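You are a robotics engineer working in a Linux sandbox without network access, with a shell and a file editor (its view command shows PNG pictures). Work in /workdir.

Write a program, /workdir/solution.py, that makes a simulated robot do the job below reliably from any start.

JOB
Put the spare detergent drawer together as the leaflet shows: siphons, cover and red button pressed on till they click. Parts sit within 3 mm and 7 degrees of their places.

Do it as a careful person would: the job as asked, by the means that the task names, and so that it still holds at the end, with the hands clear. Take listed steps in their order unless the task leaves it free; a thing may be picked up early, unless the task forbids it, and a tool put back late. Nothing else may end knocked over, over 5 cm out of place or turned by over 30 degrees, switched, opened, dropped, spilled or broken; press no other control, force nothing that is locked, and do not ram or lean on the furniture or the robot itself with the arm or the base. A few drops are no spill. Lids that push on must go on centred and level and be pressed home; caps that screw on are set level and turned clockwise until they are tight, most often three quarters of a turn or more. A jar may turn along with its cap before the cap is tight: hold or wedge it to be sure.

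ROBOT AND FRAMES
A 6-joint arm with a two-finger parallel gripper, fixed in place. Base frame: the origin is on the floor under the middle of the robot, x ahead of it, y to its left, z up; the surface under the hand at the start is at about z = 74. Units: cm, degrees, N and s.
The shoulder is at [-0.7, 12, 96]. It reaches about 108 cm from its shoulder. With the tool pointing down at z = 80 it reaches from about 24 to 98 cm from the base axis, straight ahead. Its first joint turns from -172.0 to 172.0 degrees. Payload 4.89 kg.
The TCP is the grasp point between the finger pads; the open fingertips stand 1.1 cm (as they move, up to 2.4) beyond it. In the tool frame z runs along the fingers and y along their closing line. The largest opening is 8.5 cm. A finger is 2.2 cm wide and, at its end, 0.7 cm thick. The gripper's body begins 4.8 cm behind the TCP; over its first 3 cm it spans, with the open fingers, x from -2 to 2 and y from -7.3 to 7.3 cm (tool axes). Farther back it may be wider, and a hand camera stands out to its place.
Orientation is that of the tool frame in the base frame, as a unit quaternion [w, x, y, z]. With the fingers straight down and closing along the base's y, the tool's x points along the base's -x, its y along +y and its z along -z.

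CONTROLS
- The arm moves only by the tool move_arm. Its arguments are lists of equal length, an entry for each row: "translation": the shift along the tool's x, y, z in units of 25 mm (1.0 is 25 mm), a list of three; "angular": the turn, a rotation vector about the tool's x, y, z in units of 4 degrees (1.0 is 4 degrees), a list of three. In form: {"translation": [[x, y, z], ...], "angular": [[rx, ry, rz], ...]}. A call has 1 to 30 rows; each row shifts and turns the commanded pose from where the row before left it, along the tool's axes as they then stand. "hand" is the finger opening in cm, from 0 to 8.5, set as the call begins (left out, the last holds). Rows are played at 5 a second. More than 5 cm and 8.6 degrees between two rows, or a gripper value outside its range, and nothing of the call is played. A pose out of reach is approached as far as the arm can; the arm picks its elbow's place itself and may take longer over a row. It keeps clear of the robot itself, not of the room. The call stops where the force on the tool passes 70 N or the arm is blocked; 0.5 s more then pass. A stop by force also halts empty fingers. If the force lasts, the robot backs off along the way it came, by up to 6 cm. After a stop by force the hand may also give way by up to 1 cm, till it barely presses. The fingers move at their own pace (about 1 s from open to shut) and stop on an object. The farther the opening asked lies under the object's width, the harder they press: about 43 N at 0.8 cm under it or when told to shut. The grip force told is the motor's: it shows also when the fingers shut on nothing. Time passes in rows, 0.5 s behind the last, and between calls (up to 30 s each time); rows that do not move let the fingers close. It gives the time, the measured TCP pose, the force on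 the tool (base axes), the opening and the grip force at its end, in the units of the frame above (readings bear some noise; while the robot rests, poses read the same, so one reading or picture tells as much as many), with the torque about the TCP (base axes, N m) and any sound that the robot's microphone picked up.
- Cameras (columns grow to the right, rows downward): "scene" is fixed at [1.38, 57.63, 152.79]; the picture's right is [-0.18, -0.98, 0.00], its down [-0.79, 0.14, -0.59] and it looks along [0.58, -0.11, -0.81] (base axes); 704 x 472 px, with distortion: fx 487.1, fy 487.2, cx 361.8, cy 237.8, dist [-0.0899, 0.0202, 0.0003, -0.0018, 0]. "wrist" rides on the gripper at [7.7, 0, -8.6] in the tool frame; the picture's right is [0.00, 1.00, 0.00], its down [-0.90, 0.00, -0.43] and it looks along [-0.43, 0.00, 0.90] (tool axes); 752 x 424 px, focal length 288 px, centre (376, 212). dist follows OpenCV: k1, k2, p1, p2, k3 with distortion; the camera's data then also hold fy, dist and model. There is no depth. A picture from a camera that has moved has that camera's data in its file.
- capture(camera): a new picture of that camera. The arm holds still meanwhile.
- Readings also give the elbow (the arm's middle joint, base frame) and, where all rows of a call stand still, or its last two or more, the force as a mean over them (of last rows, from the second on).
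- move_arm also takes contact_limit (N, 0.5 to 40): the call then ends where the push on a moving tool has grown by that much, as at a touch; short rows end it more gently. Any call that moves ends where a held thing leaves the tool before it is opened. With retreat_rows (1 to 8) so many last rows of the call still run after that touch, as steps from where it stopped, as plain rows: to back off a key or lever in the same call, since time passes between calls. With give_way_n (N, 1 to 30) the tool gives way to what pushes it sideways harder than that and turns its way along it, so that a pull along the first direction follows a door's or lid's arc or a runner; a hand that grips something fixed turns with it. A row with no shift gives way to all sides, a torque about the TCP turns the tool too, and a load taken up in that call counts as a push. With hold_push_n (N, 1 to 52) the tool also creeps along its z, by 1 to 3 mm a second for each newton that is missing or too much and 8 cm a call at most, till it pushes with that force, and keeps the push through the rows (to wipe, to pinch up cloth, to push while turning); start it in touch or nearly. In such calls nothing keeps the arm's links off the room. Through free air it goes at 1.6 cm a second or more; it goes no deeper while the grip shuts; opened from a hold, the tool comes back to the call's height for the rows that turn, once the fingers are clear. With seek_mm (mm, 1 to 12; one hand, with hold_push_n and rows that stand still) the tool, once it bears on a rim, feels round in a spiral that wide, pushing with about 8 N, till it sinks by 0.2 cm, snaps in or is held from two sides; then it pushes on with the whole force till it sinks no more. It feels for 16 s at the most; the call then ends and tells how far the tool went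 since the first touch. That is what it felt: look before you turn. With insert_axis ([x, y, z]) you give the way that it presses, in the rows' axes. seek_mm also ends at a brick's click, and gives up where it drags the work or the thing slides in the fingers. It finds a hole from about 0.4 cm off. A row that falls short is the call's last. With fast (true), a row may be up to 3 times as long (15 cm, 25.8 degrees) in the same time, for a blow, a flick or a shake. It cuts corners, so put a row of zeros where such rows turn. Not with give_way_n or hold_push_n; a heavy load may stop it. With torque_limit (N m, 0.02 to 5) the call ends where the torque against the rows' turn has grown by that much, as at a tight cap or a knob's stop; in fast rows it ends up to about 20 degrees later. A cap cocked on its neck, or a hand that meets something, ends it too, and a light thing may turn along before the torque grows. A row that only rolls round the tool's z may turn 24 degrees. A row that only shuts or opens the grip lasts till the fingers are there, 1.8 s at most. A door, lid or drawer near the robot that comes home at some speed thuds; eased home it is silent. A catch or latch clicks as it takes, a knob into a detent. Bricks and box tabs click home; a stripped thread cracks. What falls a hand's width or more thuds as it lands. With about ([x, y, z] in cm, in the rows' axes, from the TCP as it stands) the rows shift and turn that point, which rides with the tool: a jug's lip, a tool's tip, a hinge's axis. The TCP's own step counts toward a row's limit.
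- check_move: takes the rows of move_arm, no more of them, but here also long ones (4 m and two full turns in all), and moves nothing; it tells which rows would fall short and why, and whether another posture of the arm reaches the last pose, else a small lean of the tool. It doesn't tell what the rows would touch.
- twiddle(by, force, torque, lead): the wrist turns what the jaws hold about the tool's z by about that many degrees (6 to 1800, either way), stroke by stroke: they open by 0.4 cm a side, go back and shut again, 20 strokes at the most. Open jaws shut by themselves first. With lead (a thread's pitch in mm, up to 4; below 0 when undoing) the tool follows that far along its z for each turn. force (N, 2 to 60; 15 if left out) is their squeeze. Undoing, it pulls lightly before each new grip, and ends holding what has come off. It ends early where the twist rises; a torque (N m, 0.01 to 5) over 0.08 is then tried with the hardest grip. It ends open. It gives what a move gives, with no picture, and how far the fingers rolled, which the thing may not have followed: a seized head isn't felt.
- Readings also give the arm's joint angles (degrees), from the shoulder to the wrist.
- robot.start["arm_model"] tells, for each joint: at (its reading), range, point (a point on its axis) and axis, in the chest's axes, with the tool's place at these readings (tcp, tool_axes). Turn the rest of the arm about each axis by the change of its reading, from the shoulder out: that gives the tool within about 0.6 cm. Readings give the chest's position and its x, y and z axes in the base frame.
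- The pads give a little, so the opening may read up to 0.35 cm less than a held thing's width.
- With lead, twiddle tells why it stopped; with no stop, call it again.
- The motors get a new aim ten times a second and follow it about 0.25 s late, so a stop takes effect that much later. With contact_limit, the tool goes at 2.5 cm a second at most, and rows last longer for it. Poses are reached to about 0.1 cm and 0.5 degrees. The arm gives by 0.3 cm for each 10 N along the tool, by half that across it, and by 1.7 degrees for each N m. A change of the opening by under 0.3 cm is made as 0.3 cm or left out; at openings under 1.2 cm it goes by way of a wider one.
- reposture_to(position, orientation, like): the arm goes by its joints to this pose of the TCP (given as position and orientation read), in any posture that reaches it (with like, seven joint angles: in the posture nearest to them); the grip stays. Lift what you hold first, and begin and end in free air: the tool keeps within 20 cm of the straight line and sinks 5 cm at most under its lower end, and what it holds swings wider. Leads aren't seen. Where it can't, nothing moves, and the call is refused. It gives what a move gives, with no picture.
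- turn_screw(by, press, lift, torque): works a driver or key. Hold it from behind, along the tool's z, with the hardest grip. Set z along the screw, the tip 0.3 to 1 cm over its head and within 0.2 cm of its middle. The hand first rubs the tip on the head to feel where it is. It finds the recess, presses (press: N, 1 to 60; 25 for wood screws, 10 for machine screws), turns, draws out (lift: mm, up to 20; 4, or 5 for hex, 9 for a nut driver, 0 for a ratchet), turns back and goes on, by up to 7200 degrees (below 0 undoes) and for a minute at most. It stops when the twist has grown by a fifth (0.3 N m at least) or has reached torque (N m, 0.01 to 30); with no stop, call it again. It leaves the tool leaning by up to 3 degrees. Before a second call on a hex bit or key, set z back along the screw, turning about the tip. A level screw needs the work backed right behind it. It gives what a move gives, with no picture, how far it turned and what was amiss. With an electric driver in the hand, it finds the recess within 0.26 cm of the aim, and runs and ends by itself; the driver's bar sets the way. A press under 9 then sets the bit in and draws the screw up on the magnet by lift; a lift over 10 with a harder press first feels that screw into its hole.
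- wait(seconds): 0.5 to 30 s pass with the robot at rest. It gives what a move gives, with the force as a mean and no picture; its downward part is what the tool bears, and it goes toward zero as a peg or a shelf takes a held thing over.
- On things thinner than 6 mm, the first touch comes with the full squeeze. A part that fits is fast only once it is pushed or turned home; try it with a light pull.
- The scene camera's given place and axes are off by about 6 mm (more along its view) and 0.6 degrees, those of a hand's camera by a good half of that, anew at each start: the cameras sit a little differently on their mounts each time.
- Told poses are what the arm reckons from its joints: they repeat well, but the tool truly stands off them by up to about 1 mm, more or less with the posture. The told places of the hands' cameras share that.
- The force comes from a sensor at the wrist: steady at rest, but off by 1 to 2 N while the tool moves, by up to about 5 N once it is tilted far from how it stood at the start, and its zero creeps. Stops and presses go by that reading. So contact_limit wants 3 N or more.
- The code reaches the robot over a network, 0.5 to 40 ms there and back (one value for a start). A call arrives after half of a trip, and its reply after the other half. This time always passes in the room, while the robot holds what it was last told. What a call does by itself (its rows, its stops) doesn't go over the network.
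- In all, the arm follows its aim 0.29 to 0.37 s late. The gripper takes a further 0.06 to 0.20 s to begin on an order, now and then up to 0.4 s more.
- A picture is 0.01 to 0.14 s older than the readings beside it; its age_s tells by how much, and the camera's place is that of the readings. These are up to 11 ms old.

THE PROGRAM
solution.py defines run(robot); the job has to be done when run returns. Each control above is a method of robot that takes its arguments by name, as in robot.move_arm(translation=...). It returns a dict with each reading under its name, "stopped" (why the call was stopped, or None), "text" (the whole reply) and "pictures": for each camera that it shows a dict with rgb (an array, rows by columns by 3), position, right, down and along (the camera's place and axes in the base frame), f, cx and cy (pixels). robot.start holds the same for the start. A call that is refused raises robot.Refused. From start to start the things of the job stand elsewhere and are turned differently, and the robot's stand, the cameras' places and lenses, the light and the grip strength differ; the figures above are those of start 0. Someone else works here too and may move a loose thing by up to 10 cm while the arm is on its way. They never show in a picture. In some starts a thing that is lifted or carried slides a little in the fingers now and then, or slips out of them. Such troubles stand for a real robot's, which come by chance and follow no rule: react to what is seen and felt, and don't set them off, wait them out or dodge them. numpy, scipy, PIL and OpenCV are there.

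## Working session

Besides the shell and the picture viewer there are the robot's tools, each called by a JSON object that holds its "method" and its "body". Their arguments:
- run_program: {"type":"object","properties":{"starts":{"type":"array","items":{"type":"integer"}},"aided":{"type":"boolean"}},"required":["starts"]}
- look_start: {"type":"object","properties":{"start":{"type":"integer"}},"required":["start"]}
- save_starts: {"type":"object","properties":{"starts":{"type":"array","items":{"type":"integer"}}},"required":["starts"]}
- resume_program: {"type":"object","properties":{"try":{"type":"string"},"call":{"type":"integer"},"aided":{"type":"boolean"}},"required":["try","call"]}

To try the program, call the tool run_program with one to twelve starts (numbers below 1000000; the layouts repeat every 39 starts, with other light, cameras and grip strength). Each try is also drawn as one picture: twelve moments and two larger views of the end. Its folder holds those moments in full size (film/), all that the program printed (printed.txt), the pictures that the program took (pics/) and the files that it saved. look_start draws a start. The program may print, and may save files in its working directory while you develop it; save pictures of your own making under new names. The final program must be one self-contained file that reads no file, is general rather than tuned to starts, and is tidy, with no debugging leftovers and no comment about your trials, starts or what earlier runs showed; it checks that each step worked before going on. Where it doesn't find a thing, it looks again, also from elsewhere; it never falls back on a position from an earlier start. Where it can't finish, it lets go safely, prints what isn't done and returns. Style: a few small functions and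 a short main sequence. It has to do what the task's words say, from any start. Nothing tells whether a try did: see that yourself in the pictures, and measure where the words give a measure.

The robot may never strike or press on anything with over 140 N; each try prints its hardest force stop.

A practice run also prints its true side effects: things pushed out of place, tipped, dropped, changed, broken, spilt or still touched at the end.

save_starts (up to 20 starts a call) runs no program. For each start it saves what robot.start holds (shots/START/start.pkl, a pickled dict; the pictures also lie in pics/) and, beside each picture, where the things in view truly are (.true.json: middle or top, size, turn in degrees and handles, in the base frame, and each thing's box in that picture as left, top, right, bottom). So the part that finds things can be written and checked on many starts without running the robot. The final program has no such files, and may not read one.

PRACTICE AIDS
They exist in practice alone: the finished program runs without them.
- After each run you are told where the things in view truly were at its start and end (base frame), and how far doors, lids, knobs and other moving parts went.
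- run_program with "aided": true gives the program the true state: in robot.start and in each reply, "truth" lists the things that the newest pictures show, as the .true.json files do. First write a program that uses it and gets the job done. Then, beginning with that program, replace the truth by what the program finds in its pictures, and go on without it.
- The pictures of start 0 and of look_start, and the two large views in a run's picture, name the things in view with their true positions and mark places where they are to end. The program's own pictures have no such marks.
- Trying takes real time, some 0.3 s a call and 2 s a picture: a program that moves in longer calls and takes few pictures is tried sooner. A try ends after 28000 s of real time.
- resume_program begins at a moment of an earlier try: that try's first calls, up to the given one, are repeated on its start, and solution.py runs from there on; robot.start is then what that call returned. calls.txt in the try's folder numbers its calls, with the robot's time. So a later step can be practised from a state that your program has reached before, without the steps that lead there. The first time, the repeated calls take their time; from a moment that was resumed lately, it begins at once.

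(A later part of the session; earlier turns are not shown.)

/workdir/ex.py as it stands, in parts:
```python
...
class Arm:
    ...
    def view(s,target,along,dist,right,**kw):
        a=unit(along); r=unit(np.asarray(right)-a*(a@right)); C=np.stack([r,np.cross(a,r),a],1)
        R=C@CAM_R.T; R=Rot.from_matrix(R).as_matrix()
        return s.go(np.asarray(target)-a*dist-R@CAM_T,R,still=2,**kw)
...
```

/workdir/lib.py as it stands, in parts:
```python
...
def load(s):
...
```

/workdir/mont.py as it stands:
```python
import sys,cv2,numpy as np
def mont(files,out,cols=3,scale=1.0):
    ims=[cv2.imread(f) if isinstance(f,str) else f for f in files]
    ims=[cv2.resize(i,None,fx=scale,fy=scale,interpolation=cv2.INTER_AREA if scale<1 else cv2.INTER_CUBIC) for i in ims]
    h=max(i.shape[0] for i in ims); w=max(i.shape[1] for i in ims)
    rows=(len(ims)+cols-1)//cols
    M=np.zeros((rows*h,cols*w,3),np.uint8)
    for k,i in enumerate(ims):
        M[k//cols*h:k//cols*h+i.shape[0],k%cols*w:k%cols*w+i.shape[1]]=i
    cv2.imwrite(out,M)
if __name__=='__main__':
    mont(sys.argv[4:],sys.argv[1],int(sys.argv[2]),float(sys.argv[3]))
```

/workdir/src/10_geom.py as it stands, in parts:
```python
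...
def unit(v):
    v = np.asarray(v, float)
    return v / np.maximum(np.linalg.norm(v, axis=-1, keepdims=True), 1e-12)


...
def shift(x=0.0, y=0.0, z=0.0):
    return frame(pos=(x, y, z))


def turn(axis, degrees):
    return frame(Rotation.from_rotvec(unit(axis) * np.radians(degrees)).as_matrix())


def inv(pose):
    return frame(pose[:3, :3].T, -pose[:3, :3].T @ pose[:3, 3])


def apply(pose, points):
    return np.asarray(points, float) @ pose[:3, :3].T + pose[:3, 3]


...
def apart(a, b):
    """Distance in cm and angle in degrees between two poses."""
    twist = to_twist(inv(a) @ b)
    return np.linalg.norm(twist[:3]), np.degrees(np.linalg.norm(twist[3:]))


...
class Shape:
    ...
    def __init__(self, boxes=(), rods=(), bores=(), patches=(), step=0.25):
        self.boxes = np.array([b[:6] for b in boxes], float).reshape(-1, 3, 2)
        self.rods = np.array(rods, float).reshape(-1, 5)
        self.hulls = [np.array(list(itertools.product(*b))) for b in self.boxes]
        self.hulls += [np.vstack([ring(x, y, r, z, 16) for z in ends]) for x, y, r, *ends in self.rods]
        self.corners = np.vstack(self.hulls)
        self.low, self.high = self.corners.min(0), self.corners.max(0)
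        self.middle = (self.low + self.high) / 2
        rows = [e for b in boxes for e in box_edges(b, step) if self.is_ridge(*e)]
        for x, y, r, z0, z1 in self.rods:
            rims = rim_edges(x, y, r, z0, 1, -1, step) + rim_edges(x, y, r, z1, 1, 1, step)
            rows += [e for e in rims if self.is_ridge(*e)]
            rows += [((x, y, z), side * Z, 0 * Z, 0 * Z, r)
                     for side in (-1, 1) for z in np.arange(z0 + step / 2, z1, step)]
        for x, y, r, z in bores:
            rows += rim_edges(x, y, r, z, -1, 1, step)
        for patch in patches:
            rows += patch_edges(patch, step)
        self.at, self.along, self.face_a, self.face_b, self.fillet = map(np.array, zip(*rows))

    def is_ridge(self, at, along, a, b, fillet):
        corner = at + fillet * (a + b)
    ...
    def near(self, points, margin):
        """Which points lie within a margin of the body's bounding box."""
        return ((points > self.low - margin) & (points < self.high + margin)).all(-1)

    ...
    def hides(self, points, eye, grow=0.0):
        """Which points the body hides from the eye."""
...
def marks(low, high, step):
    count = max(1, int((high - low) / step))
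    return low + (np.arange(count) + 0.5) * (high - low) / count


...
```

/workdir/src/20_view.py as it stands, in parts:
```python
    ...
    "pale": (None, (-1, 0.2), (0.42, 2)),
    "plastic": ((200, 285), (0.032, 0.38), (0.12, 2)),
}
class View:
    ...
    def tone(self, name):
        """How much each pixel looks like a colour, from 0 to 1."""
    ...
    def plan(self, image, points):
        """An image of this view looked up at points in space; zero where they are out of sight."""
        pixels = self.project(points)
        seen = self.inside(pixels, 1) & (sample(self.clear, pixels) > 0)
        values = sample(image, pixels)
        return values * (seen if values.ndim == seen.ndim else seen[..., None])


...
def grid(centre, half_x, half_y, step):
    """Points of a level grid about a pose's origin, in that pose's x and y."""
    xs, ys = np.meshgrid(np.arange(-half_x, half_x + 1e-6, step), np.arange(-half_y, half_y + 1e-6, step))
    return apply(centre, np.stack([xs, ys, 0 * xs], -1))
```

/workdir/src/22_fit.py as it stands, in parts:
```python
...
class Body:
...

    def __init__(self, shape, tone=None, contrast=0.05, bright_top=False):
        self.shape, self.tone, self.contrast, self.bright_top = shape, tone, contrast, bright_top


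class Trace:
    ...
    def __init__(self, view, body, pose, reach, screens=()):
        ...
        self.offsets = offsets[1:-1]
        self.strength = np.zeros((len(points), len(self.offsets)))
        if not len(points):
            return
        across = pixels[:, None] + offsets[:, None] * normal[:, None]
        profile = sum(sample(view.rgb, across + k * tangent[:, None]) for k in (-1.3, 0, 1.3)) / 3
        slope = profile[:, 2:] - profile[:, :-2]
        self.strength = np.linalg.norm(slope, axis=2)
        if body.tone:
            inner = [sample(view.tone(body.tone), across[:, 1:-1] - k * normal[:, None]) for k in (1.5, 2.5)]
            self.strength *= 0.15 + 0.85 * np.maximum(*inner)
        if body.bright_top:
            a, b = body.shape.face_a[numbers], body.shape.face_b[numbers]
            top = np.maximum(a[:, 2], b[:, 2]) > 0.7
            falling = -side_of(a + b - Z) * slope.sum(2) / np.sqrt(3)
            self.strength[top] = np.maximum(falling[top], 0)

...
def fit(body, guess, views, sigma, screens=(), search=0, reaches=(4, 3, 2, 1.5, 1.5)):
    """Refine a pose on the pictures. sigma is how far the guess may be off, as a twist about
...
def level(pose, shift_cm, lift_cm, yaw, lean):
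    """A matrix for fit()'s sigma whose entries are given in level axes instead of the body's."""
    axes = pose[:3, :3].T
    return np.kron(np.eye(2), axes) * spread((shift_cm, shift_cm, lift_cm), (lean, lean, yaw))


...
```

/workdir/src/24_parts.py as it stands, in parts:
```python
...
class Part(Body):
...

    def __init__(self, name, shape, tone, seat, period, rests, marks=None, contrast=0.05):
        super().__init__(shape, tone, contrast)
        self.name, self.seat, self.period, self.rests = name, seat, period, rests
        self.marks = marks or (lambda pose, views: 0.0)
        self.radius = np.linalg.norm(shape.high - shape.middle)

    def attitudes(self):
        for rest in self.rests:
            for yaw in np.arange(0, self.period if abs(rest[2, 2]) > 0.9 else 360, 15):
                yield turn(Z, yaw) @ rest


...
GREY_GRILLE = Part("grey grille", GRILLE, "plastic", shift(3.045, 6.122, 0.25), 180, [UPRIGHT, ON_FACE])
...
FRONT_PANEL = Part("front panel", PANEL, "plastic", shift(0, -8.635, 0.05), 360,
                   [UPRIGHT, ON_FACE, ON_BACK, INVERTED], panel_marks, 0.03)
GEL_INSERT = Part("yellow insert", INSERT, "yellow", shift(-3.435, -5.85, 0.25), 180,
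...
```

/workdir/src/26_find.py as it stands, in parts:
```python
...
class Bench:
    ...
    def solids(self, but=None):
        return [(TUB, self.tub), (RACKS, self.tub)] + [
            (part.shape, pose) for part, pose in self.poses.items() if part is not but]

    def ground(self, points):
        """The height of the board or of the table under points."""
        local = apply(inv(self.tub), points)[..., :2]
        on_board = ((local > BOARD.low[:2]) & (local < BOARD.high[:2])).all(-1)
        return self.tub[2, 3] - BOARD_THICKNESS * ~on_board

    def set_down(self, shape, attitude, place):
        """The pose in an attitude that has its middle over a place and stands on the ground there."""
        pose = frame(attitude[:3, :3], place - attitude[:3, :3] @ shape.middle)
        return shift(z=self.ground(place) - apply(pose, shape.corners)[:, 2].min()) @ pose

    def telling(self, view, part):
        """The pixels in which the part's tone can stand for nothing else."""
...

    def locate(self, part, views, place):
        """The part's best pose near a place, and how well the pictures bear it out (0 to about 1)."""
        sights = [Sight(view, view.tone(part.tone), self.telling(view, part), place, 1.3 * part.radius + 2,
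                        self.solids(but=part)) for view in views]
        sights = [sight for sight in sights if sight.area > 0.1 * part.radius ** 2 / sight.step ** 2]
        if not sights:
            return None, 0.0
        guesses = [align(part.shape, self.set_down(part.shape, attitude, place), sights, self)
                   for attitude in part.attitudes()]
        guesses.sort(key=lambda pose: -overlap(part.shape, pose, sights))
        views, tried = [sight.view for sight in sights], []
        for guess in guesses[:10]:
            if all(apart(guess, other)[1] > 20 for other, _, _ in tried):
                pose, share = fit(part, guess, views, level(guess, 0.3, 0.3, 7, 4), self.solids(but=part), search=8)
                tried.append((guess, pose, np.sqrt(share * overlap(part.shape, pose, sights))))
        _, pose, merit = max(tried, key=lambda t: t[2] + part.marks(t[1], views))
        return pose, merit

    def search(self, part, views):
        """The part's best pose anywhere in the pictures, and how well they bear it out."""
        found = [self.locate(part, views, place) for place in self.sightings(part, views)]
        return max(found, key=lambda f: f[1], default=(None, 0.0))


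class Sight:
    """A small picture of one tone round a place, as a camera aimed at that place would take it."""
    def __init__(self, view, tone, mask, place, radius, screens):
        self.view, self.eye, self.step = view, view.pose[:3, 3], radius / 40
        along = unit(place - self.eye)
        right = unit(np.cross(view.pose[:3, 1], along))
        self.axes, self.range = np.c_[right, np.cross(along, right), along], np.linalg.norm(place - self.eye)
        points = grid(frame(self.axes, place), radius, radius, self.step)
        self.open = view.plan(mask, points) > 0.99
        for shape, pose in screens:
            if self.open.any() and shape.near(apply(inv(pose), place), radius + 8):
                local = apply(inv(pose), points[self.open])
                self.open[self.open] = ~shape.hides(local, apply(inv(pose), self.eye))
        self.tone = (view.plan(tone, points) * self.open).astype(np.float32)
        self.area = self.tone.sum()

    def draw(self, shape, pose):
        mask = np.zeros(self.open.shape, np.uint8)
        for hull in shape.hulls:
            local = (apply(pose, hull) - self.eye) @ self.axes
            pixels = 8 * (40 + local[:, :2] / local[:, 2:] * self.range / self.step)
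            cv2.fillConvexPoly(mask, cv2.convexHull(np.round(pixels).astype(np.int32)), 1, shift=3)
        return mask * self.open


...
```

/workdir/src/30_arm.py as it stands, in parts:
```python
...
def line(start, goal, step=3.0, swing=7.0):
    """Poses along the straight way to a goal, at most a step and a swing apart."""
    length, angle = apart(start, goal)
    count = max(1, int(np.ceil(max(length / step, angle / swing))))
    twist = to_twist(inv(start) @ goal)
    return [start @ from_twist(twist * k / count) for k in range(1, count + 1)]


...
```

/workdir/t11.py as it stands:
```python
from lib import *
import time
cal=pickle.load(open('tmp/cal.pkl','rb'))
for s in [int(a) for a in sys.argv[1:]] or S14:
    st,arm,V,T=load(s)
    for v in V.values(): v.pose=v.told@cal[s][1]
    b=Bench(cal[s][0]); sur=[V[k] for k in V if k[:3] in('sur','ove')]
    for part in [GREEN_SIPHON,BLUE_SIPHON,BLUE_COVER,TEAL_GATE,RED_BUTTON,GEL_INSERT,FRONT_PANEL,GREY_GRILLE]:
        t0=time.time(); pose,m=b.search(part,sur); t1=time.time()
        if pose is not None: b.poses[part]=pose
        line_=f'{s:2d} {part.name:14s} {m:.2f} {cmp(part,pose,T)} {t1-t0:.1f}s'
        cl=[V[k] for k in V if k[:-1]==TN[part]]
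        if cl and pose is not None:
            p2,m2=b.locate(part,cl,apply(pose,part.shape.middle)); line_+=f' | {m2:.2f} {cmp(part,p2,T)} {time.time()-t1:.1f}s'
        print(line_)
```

View /workdir/tmp/a.png

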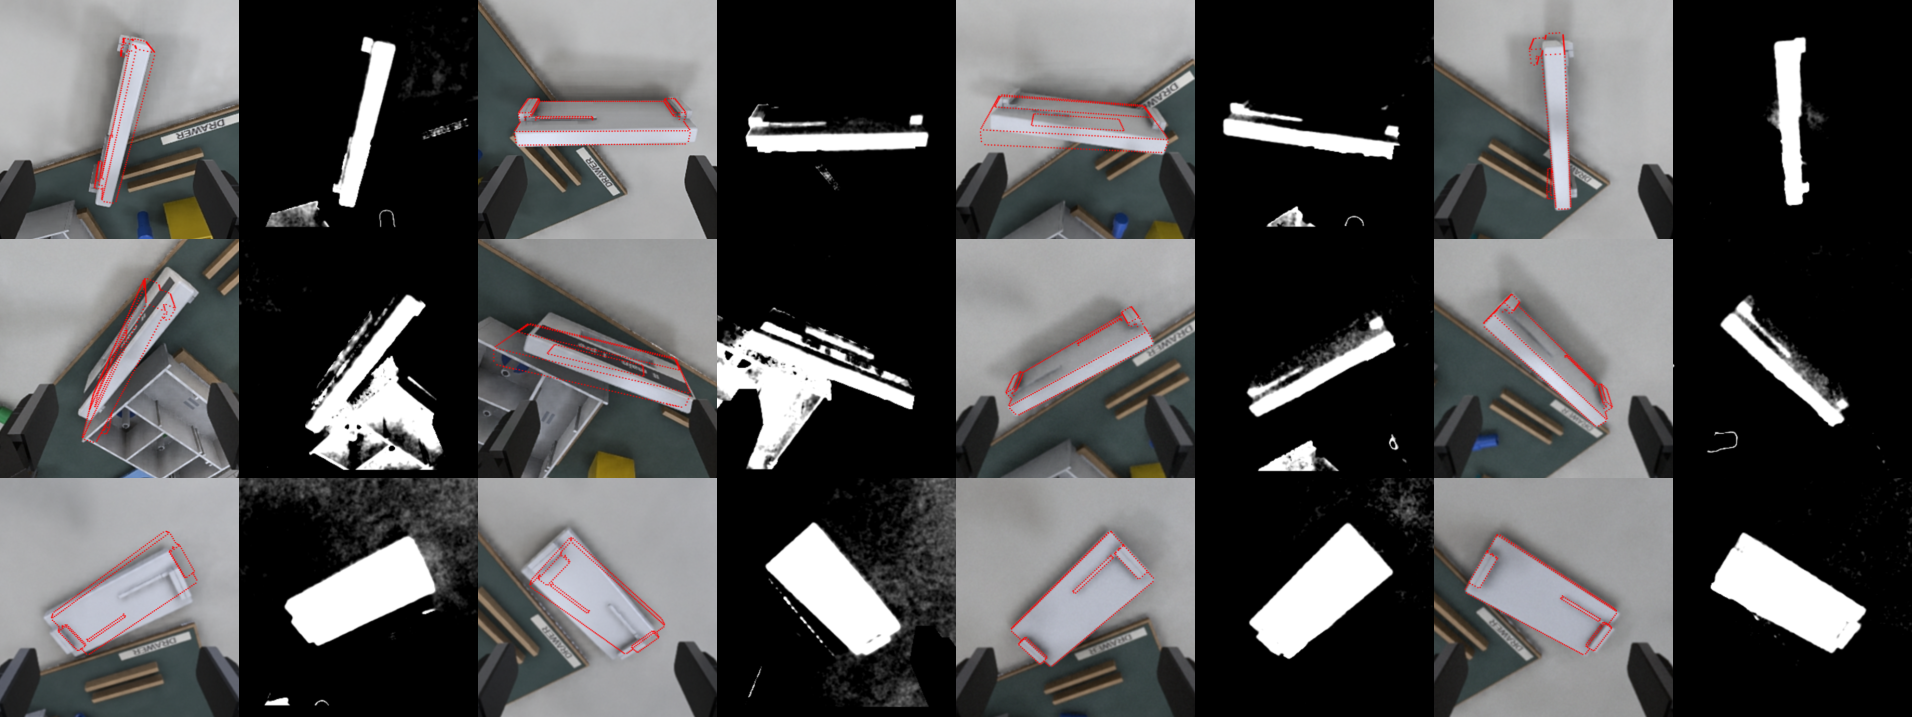

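```bash
cd /workdir && python - <<'E'
s=open('src/20_view.py').read()
s=s.replace('(0.032, 0.38)','(0.055, 0.38)')
open('src/20_view.py','w').write(s)
s=open('src/26_find.py').read()
a=s.index('    def locate'); b=s.index('    def search')
s=s[:a]+'''    def headroom(self, shape, pose):
        """How far a posed shape floats over the ground; below zero it is sunk into it."""
        points = apply(pose, shape.skin)
        return np.min(points[:, 2] - np.min([self.ground(points + 0.25 * d) for d in (X, -X, Y, -Y)], axis=0))

    def sights(self, part, views, place):
        sights = [Sight(view, view.tone(part.tone), self.telling(view, part), place, 1.3 * part.radius + 2,
                        self.solids(but=part)) for view in views]
        return [sight for sight in sights if sight.area * sight.step ** 2 > 0.1 * part.radius ** 2]

    def rate(self, part, guess, sights):
        """Fit the part from a guess. Returns its pose and how well that is borne out, from 0 to about 1."""
        views = [sight.view for sight in sights]
        pose, share = fit(part, guess, views, level(guess, 0.25, 0.25, 4, 3), self.solids(but=part), search=8)
        room = self.headroom(part.shape, pose)
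        return pose, np.sqrt(share * overlap(part, pose, sights)) - 0.15 * np.clip(abs(room - 0.05) - 0.15, 0, 0.6)

    def locate(self, part, views, place):
        """The part's best pose near a place, and its merit."""
        sights = self.sights(part, views, place)
        if not sights:
            return None, 0.0
        guesses = [align(part, self.set_down(part.shape, attitude, place), sights, self)
                   for attitude in part.attitudes()]
        distinct = []
        for guess in sorted(guesses, key=lambda pose: -overlap(part, pose, sights))[:30]:
            if len(distinct) < len(part.rests) * 2 and all(apart(guess, other)[1] > 40 for other in distinct):
                distinct.append(guess)
        tried = [self.rate(part, polish(part, guess, sights, self), sights) for guess in distinct]
        views = [sight.view for sight in sights]
        return max(tried, key=lambda t: t[1] + part.marks(t[0], views) - 0.04 * (t[0][2, 2] < -0.7))

'''+s[b:]
a=s.index('    def draw')
s=s[:a]+'''    def draw(self, shape, pose, tops_only=False):
        mask = np.zeros(self.open.shape, np.uint8)
        for hull in shape.hulls:
            points = apply(pose, hull)
            if tops_only:
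                up = np.abs(pose[2, :3]).argmax()
                points = points[(hull[:, up] - hull[:, up].mean()) * pose[2, up] > 0]
            local = (points - self.eye) @ self.axes
            pixels = 8 * (40 + local[:, :2] / local[:, 2:] * self.range / self.step)
            cv2.fillConvexPoly(mask, cv2.convexHull(np.round(pixels).astype(np.int32)), 1, shift=3)
        return mask * self.open


def centroid(mask):
    moments = cv2.moments(mask.astype(np.float32))
    return np.array([moments["m10"], moments["m01"]]) / moments["m00"] if moments["m00"] > 1 else np.full(2, 40.0)


def align(part, pose, sights, bench, rounds=3):
    """Shift a pose, near the ground, until its silhouettes are centred on the tone in all sights."""
    rows = np.vstack([sight.axes[:, :2].T for sight in sights] + [0.3 * Z])
    for _ in range(rounds):
        offsets = [s.step * (centroid(s.tone) - centroid(s.draw(part.shape, pose, part.tops_only))) for s in sights]
        drop = bench.set_down(part.shape, pose, apply(pose, part.shape.middle))[2, 3] - pose[2, 3]
        pose = shift(*np.linalg.lstsq(rows, np.r_[np.ravel(offsets), 0.3 * drop], rcond=None)[0]) @ pose
    return pose


def polish(part, pose, sights, bench):
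    """Turn and shift a pose in small steps for as long as the overlap grows."""
    best = overlap(part, pose, sights)
    for size in (1, 1, 0.5, 0.25):
        across = max(pose[:3, :3].T, key=lambda axis: abs(axis @ pose[:3, 0]) - abs(axis[2]))
        steps = [turn(axis, 7 * size) for axis in (Z, across, np.cross(Z, across))]
        for step in steps + [shift(*(0.4 * size * axis)) for axis in (X, Y, Z)]:
            for move in (step, inv(step)):
                about = shift(*apply(pose, part.shape.middle))
                moved = about @ move @ inv(about) @ pose
                score = overlap(part, moved, sights)
                if score > best + 0.004:
                    pose, best = moved, score
    return pose


def overlap(part, pose, sights):
    """How well a posed part's silhouettes and its tone cover each other, from 0 to 1."""
    both = either = 0.0
    for sight in sights:
        whole = sight.draw(part.shape, pose)
        toned = sight.draw(part.shape, pose, True) if part.tops_only else whole
        both += (toned * sight.tone).sum()
        either += toned.sum() + sight.area - (whole * sight.tone).sum() + 1
    return both / either
'''
s=s.replace('polish(part, guess, sights, self)','polish(part, guess, sights)').replace('def polish(part, pose, sights, bench)','def polish(part, pose, sights)')
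open('src/26_find.py','w').write(s)
s=open('src/24_parts.py').read()
s=s.replace('''marks=None, contrast=0.05):
        super().__init__(shape, tone, contrast)
        self.name,''','''marks=None, tops_only=False):
        super().__init__(shape, None if tops_only else tone, 0.03 if tops_only else 0.05)
        self.tone, self.tops_only = tone, tops_only
        self.name,''').replace('panel_marks, 0.03)','panel_marks, tops_only=True)')
open('src/24_parts.py','w').write(s)
s=open('src/22_fit.py').read()
s=s.replace('self.shape, self.tone, self.contrast, self.bright_top = shape, tone,','self.shape, self.filling, self.contrast, self.bright_top = shape, filling,').replace('shape, tone=None, contrast','shape, filling=None, contrast').replace('body.tone','body.filling')
open('src/22_fit.py','w').write(s)
s=open('src/10_geom.py').read()
s=s.replace('''map(np.array, zip(*rows))
''','''map(np.array, zip(*rows))
        self.skin = self.at + self.fillet[:, None] * (self.face_a + self.face_b)
''')
open('src/10_geom.py','w').write(s)
s=open('t11.py').read()
s=s.replace('GEL_INSERT,FRONT_PANEL,GREY_GRILLE','GEL_INSERT,GREY_GRILLE,FRONT_PANEL').replace('pose,m=b.search(part,sur);','pose,m=b.search(part,sur) if part is not GREY_GRILLE else b.locate(part,sur,apply(b.tub,(25,-7.7,2)));')
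open('t11.py','w').write(s)
E
python t11.py > tmp/o.txt; grep -E "panel" tmp/o.txt; grep -E "button" tmp/o.txt | cut -c1-3,18-; grep -vE "panel|button" tmp/o.txt | awk '$4<0.6 || $6>0.35 || ($16!="" && ($16<0.6 || $18>0.25))'
```

```text
 0 front panel    0.78 d 0.06 dz 0.10 tilt   6/  6 dyaw    0 4.5s | 0.79 d 0.04 dz 0.11 tilt   6/  6 dyaw    0 1.5s
 1 front panel    0.55 d 0.75 dz -0.03 tilt   0/  0 dyaw -180 2.9s | 0.67 d 0.10 dz 0.00 tilt   0/  0 dyaw    0 1.5s
 2 front panel    0.81 d 0.04 dz 0.06 tilt  91/ 90 dyaw    0 2.8s | 0.80 d 0.16 dz 0.11 tilt  91/ 90 dyaw    0 1.5s
 3 front panel    0.75 d 0.10 dz -0.07 tilt   6/  7 dyaw    1 4.4s | 0.77 d 0.02 dz -0.07 tilt   7/  7 dyaw    0 1.5s
 4 front panel    0.76 d 0.19 dz 0.15 tilt  92/ 90 dyaw    0 3.0s | 0.88 d 0.08 dz 0.03 tilt  90/ 90 dyaw    1 1.5s
 5 front panel    0.76 d 0.08 dz -0.10 tilt 179/  0 dyaw  180 5.6s | 0.75 d 0.05 dz 0.05 tilt   0/  0 dyaw   -0 1.5s
 7 front panel    0.78 d 0.08 dz 0.10 tilt 101/100 dyaw   -0 2.2s | 0.82 d 0.03 dz 0.05 tilt 101/100 dyaw   -0 1.5s
 8 front panel    0.75 d 0.10 dz 0.10 tilt  93/ 90 dyaw    0 2.7s | 0.79 d 0.02 dz 0.06 tilt  91/ 90 dyaw   -0 1.5s
 9 front panel    0.82 d 0.13 dz 0.12 tilt  94/ 94 dyaw   -0 2.5s | 0.86 d 0.14 dz 0.08 tilt  94/ 94 dyaw   -0 1.3s
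11 front panel    0.40 d 0.94 dz -3.32 tilt   9/  0 dyaw   -1 4.9s | 0.56 d 0.36 dz -1.03 tilt   3/  0 dyaw   -1 1.3s
14 front panel    0.82 d 0.04 dz 0.01 tilt  94/ 93 dyaw   -0 2.5s | 0.81 d 0.04 dz 0.01 tilt  95/ 93 dyaw   -0 1.3s
16 front panel    0.80 d 0.10 dz 0.20 tilt   1/  0 dyaw   -1 6.3s | 0.42 d 1.53 dz -0.56 tilt  13/  0 dyaw   -6 1.4s
18 front panel    0.79 d 0.14 dz 0.04 tilt  95/ 94 dyaw    0 2.1s | 0.77 d 0.06 dz 0.01 tilt  94/ 94 dyaw    0 1.4s
21 front panel    0.82 d 0.06 dz 0.07 tilt  91/ 90 dyaw   -0 2.3s | 0.87 d 0.02 dz 0.07 tilt  90/ 90 dyaw   -0 1.5s
 0  0.85 d 0.21 dz 0.05 tilt   3/  0 dyaw    1 0.9s | 0.83 d 0.10 dz 0.03 tilt   1/  0 dyaw   -1 0.9s
 1  0.75 d 0.06 dz 0.10 tilt   4/  0 dyaw   -1 1.3s | 0.74 d 0.06 dz 0.02 tilt   2/  0 dyaw    0 0.9s
 2  0.77 d 0.10 dz 0.16 tilt 104/ 90 dyaw    3 0.5s | 0.86 d 0.05 dz 0.11 tilt  91/ 90 dyaw    1 0.9s
 3  0.79 d 0.29 dz 0.04 tilt   9/  0 dyaw    3 1.2s | 0.80 d 0.10 dz -0.03 tilt   2/  0 dyaw    1 0.8s
 4  0.72 d 0.08 dz 0.08 tilt   3/  0 dyaw    0 1.3s | 0.73 d 0.07 dz 0.04 tilt   1/  0 dyaw   -1 0.9s
 5  0.77 d 0.03 dz 0.12 tilt   4/  0 dyaw   88 1.2s | 0.76 d 0.09 dz -0.03 tilt   2/  0 dyaw   -2 0.9s
 7  0.75 d 0.19 dz 0.16 tilt   4/  0 dyaw   -4 0.9s | 0.76 d 0.17 dz 0.07 tilt   2/  0 dyaw   -1 0.9s
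 8  0.80 d 0.03 dz -0.02 tilt   4/  0 dyaw    1 1.3s | 0.83 d 0.06 dz 0.03 tilt   1/  0 dyaw   -0 0.8s
 9  0.73 d 0.27 dz 0.25 tilt   3/  0 dyaw   -1 1.2s | 0.74 d 0.17 dz 0.16 tilt   1/  0 dyaw   -1 0.8s
11  0.84 d 0.06 dz 0.06 tilt   0/  0 dyaw   -0 1.1s | 0.82 d 0.02 dz 0.02 tilt   1/  0 dyaw    0 0.7s
14  0.78 d 0.04 dz 0.16 tilt   2/  0 dyaw   -1 1.4s | 0.78 d 0.04 dz 0.08 tilt   2/  0 dyaw    1 0.8s
16  0.77 d 0.15 dz -0.12 tilt   1/  0 dyaw    3 0.8s | 0.78 d 0.09 dz -0.00 tilt   1/  0 dyaw    1 0.8s
18  0.72 d 0.89 dz -1.05 tilt   4/  0 dyaw   88 0.5s
21  0.79 d 0.27 dz 0.50 tilt   8/ 90 dyaw   90 0.9s | 0.84 d 0.06 dz 0.07 tilt  89/ 90 dyaw    0 0.9s
 5 green siphon   0.70 d 0.01 dz 0.10 tilt 108/108 dyaw    4 0.7s | 0.71 d 0.05 dz -0.05 tilt 109/108 dyaw    6 0.4s
 7 grey grille    0.50 d 0.12 dz 0.21 tilt   1/  2 dyaw    1 0.3s
14 grey grille    0.55 d 0.02 dz 0.16 tilt   2/  2 dyaw    0 0.3s
16 blue siphon    0.57 d 0.17 dz 0.19 tilt  88/ 86 dyaw    1 0.3s | 0.60 d 0.10 dz 0.04 tilt  87/ 86 dyaw    0 0.3s
16 grey grille    0.52 d 0.07 dz 0.15 tilt   2/  2 dyaw    0 0.3s
18 grey grille    0.54 d 0.09 dz 0.13 tilt   1/  2 dyaw    1 0.3s
```

```bash
cd /workdir && python - <<'E'
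s=open('src/26_find.py').read()
s=s.replace('''        self.open = view.plan(mask, points) > 0.99
        for shape, pose in screens:
            if self.open.any() and shape.near(apply(inv(pose), place), radius + 8):
                local = apply(inv(pose), points[self.open])
                self.open[self.open] = ~shape.hides(local, apply(inv(pose), self.eye))
        self.tone = (view.plan(tone, points) * self.open).astype(np.float32)
        self.area = self.tone.sum()
''','''        self.open = view.plan(mask, points) > 0.99
        self.tone = (view.plan(tone, points) * self.open).astype(np.float32)
        self.area = self.tone.sum()
        for shape, pose in screens:
            blank = self.open & (self.tone < 0.3)
            if self.area and blank.any() and shape.near(apply(inv(pose), place), radius + 8):
                nearer = points[blank] - 0.25 * radius * unit(points[blank] - self.eye)
                self.open[blank] = ~shape.hides(apply(inv(pose), nearer), apply(inv(pose), self.eye))
''')
s=s.replace('''    def locate(self, part, views, place):
        """The part's best pose near a place, and its merit."""''','''    def locate(self, part, views, place, hints=()):
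        """The part's best pose near a place, and its merit. hints are poses worth a try."""''')
s=s.replace('''for guess in distinct]
''','''for guess in distinct]
        tried += [self.rate(part, hint, sights) for hint in hints]
''')
open('src/26_find.py','w').write(s)
s=open('t11.py').read()
s=s.replace('b.locate(part,cl,apply(pose,part.shape.middle))','b.locate(part,cl,apply(pose,part.shape.middle),[pose])')
open('t11.py','w').write(s)
E
python t11.py 1 5 11 16 > tmp/o.txt; grep -E "panel|grille|blue" tmp/o.txt
```

```text
 1 blue siphon    0.62 d 0.13 dz 0.09 tilt  89/ 86 dyaw    2 0.5s | 0.73 d 0.13 dz 0.07 tilt  87/ 86 dyaw    1 0.4s
 1 grey grille    0.59 d 0.03 dz 0.10 tilt   1/  2 dyaw    0 0.5s
 1 front panel    0.55 d 0.75 dz -0.03 tilt   0/  0 dyaw -180 3.1s | 0.67 d 0.10 dz 0.00 tilt   0/  0 dyaw    0 1.8s
 5 blue siphon    0.70 d 0.07 dz 0.07 tilt  88/ 86 dyaw   -2 0.6s | 0.74 d 0.07 dz 0.00 tilt  88/ 86 dyaw   -1 0.4s
 5 grey grille    0.61 d 0.04 dz 0.04 tilt   2/  2 dyaw    0 0.4s
 5 front panel    0.62 d 0.10 dz -0.30 tilt   4/  0 dyaw    0 6.0s | 0.78 d 0.07 dz 0.14 tilt   0/  0 dyaw   -0 1.7s
11 blue siphon    0.77 d 0.13 dz 0.20 tilt  90/ 86 dyaw    5 0.4s | 0.80 d 0.13 dz 0.00 tilt  87/ 86 dyaw    2 0.4s
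11 grey grille    0.66 d 0.09 dz 0.12 tilt   2/  2 dyaw    0 0.5s
11 front panel    0.49 d 0.64 dz -2.48 tilt  13/  0 dyaw    0 6.0s | 0.74 d 0.03 dz 0.05 tilt   0/  0 dyaw    0 1.8s
16 blue siphon    0.57 d 0.17 dz 0.19 tilt  88/ 86 dyaw    1 0.3s | 0.60 d 0.10 dz 0.04 tilt  87/ 86 dyaw    0 0.4s
16 grey grille    0.52 d 0.11 dz 0.11 tilt   1/  2 dyaw    0 0.2s
16 front panel    0.80 d 0.10 dz 0.20 tilt   1/  0 dyaw   -1 5.0s | 0.73 d 0.05 dz 0.02 tilt   0/  0 dyaw   -0 1.3s
```

```bash
cd /workdir && cat > t13.py <<'E'
from lib import *
cal=pickle.load(open('tmp/cal.pkl','rb'))
ims=[]
for s in [0,18,9,2,14,4]:
    st,arm,V,T=load(s); tub=cal[s][0]
    for v in V.values(): v.pose=v.told@cal[s][1]; v.clear[:]=1
    t=T['drawer leaflet']; print(s,apply(inv(tub),t['centre']).round(1),t['yaw']+45,t['size'],t.get('tilt'))
    pts=grid(tub@shift(0,-12,-1.1),60,42,0.2)[::-1]
    ims_=[v.plan(v.rgb,pts) for k,v in V.items() if k=='over']
    im=np.ascontiguousarray((np.clip(ims_[0][...,::-1]*280,0,255)).astype(np.uint8))
    for y in (15,20,-30,-40): cv2.line(im,(0,int((30-y)*5)),(600,int((30-y)*5)),(0,0,255),1)
    ims.append(im)
mont(ims,'tmp/a.png',3,1)
E
python t13.py && echo ok
```

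```text
0 [-0.9 26.1 12. ] -5.0 [42.0, 19.3, 26.5] 0
18 [-9.1 24.6 12.1] -2.0 [42.0, 19.3, 26.5] 0
9 [-7.6 25.6 11.9] -5.0 [42.0, 19.3, 26.5] 0
2 [-2.7 25.  12. ] 1.0 [42.0, 19.3, 26.5] 0
14 [ 2.2 27.2 12. ] 1.0 [42.0, 19.3, 26.5] 0
4 [-6.2 27.3 12. ] 2.0 [42.0, 19.3, 26.5] 0
ok
```

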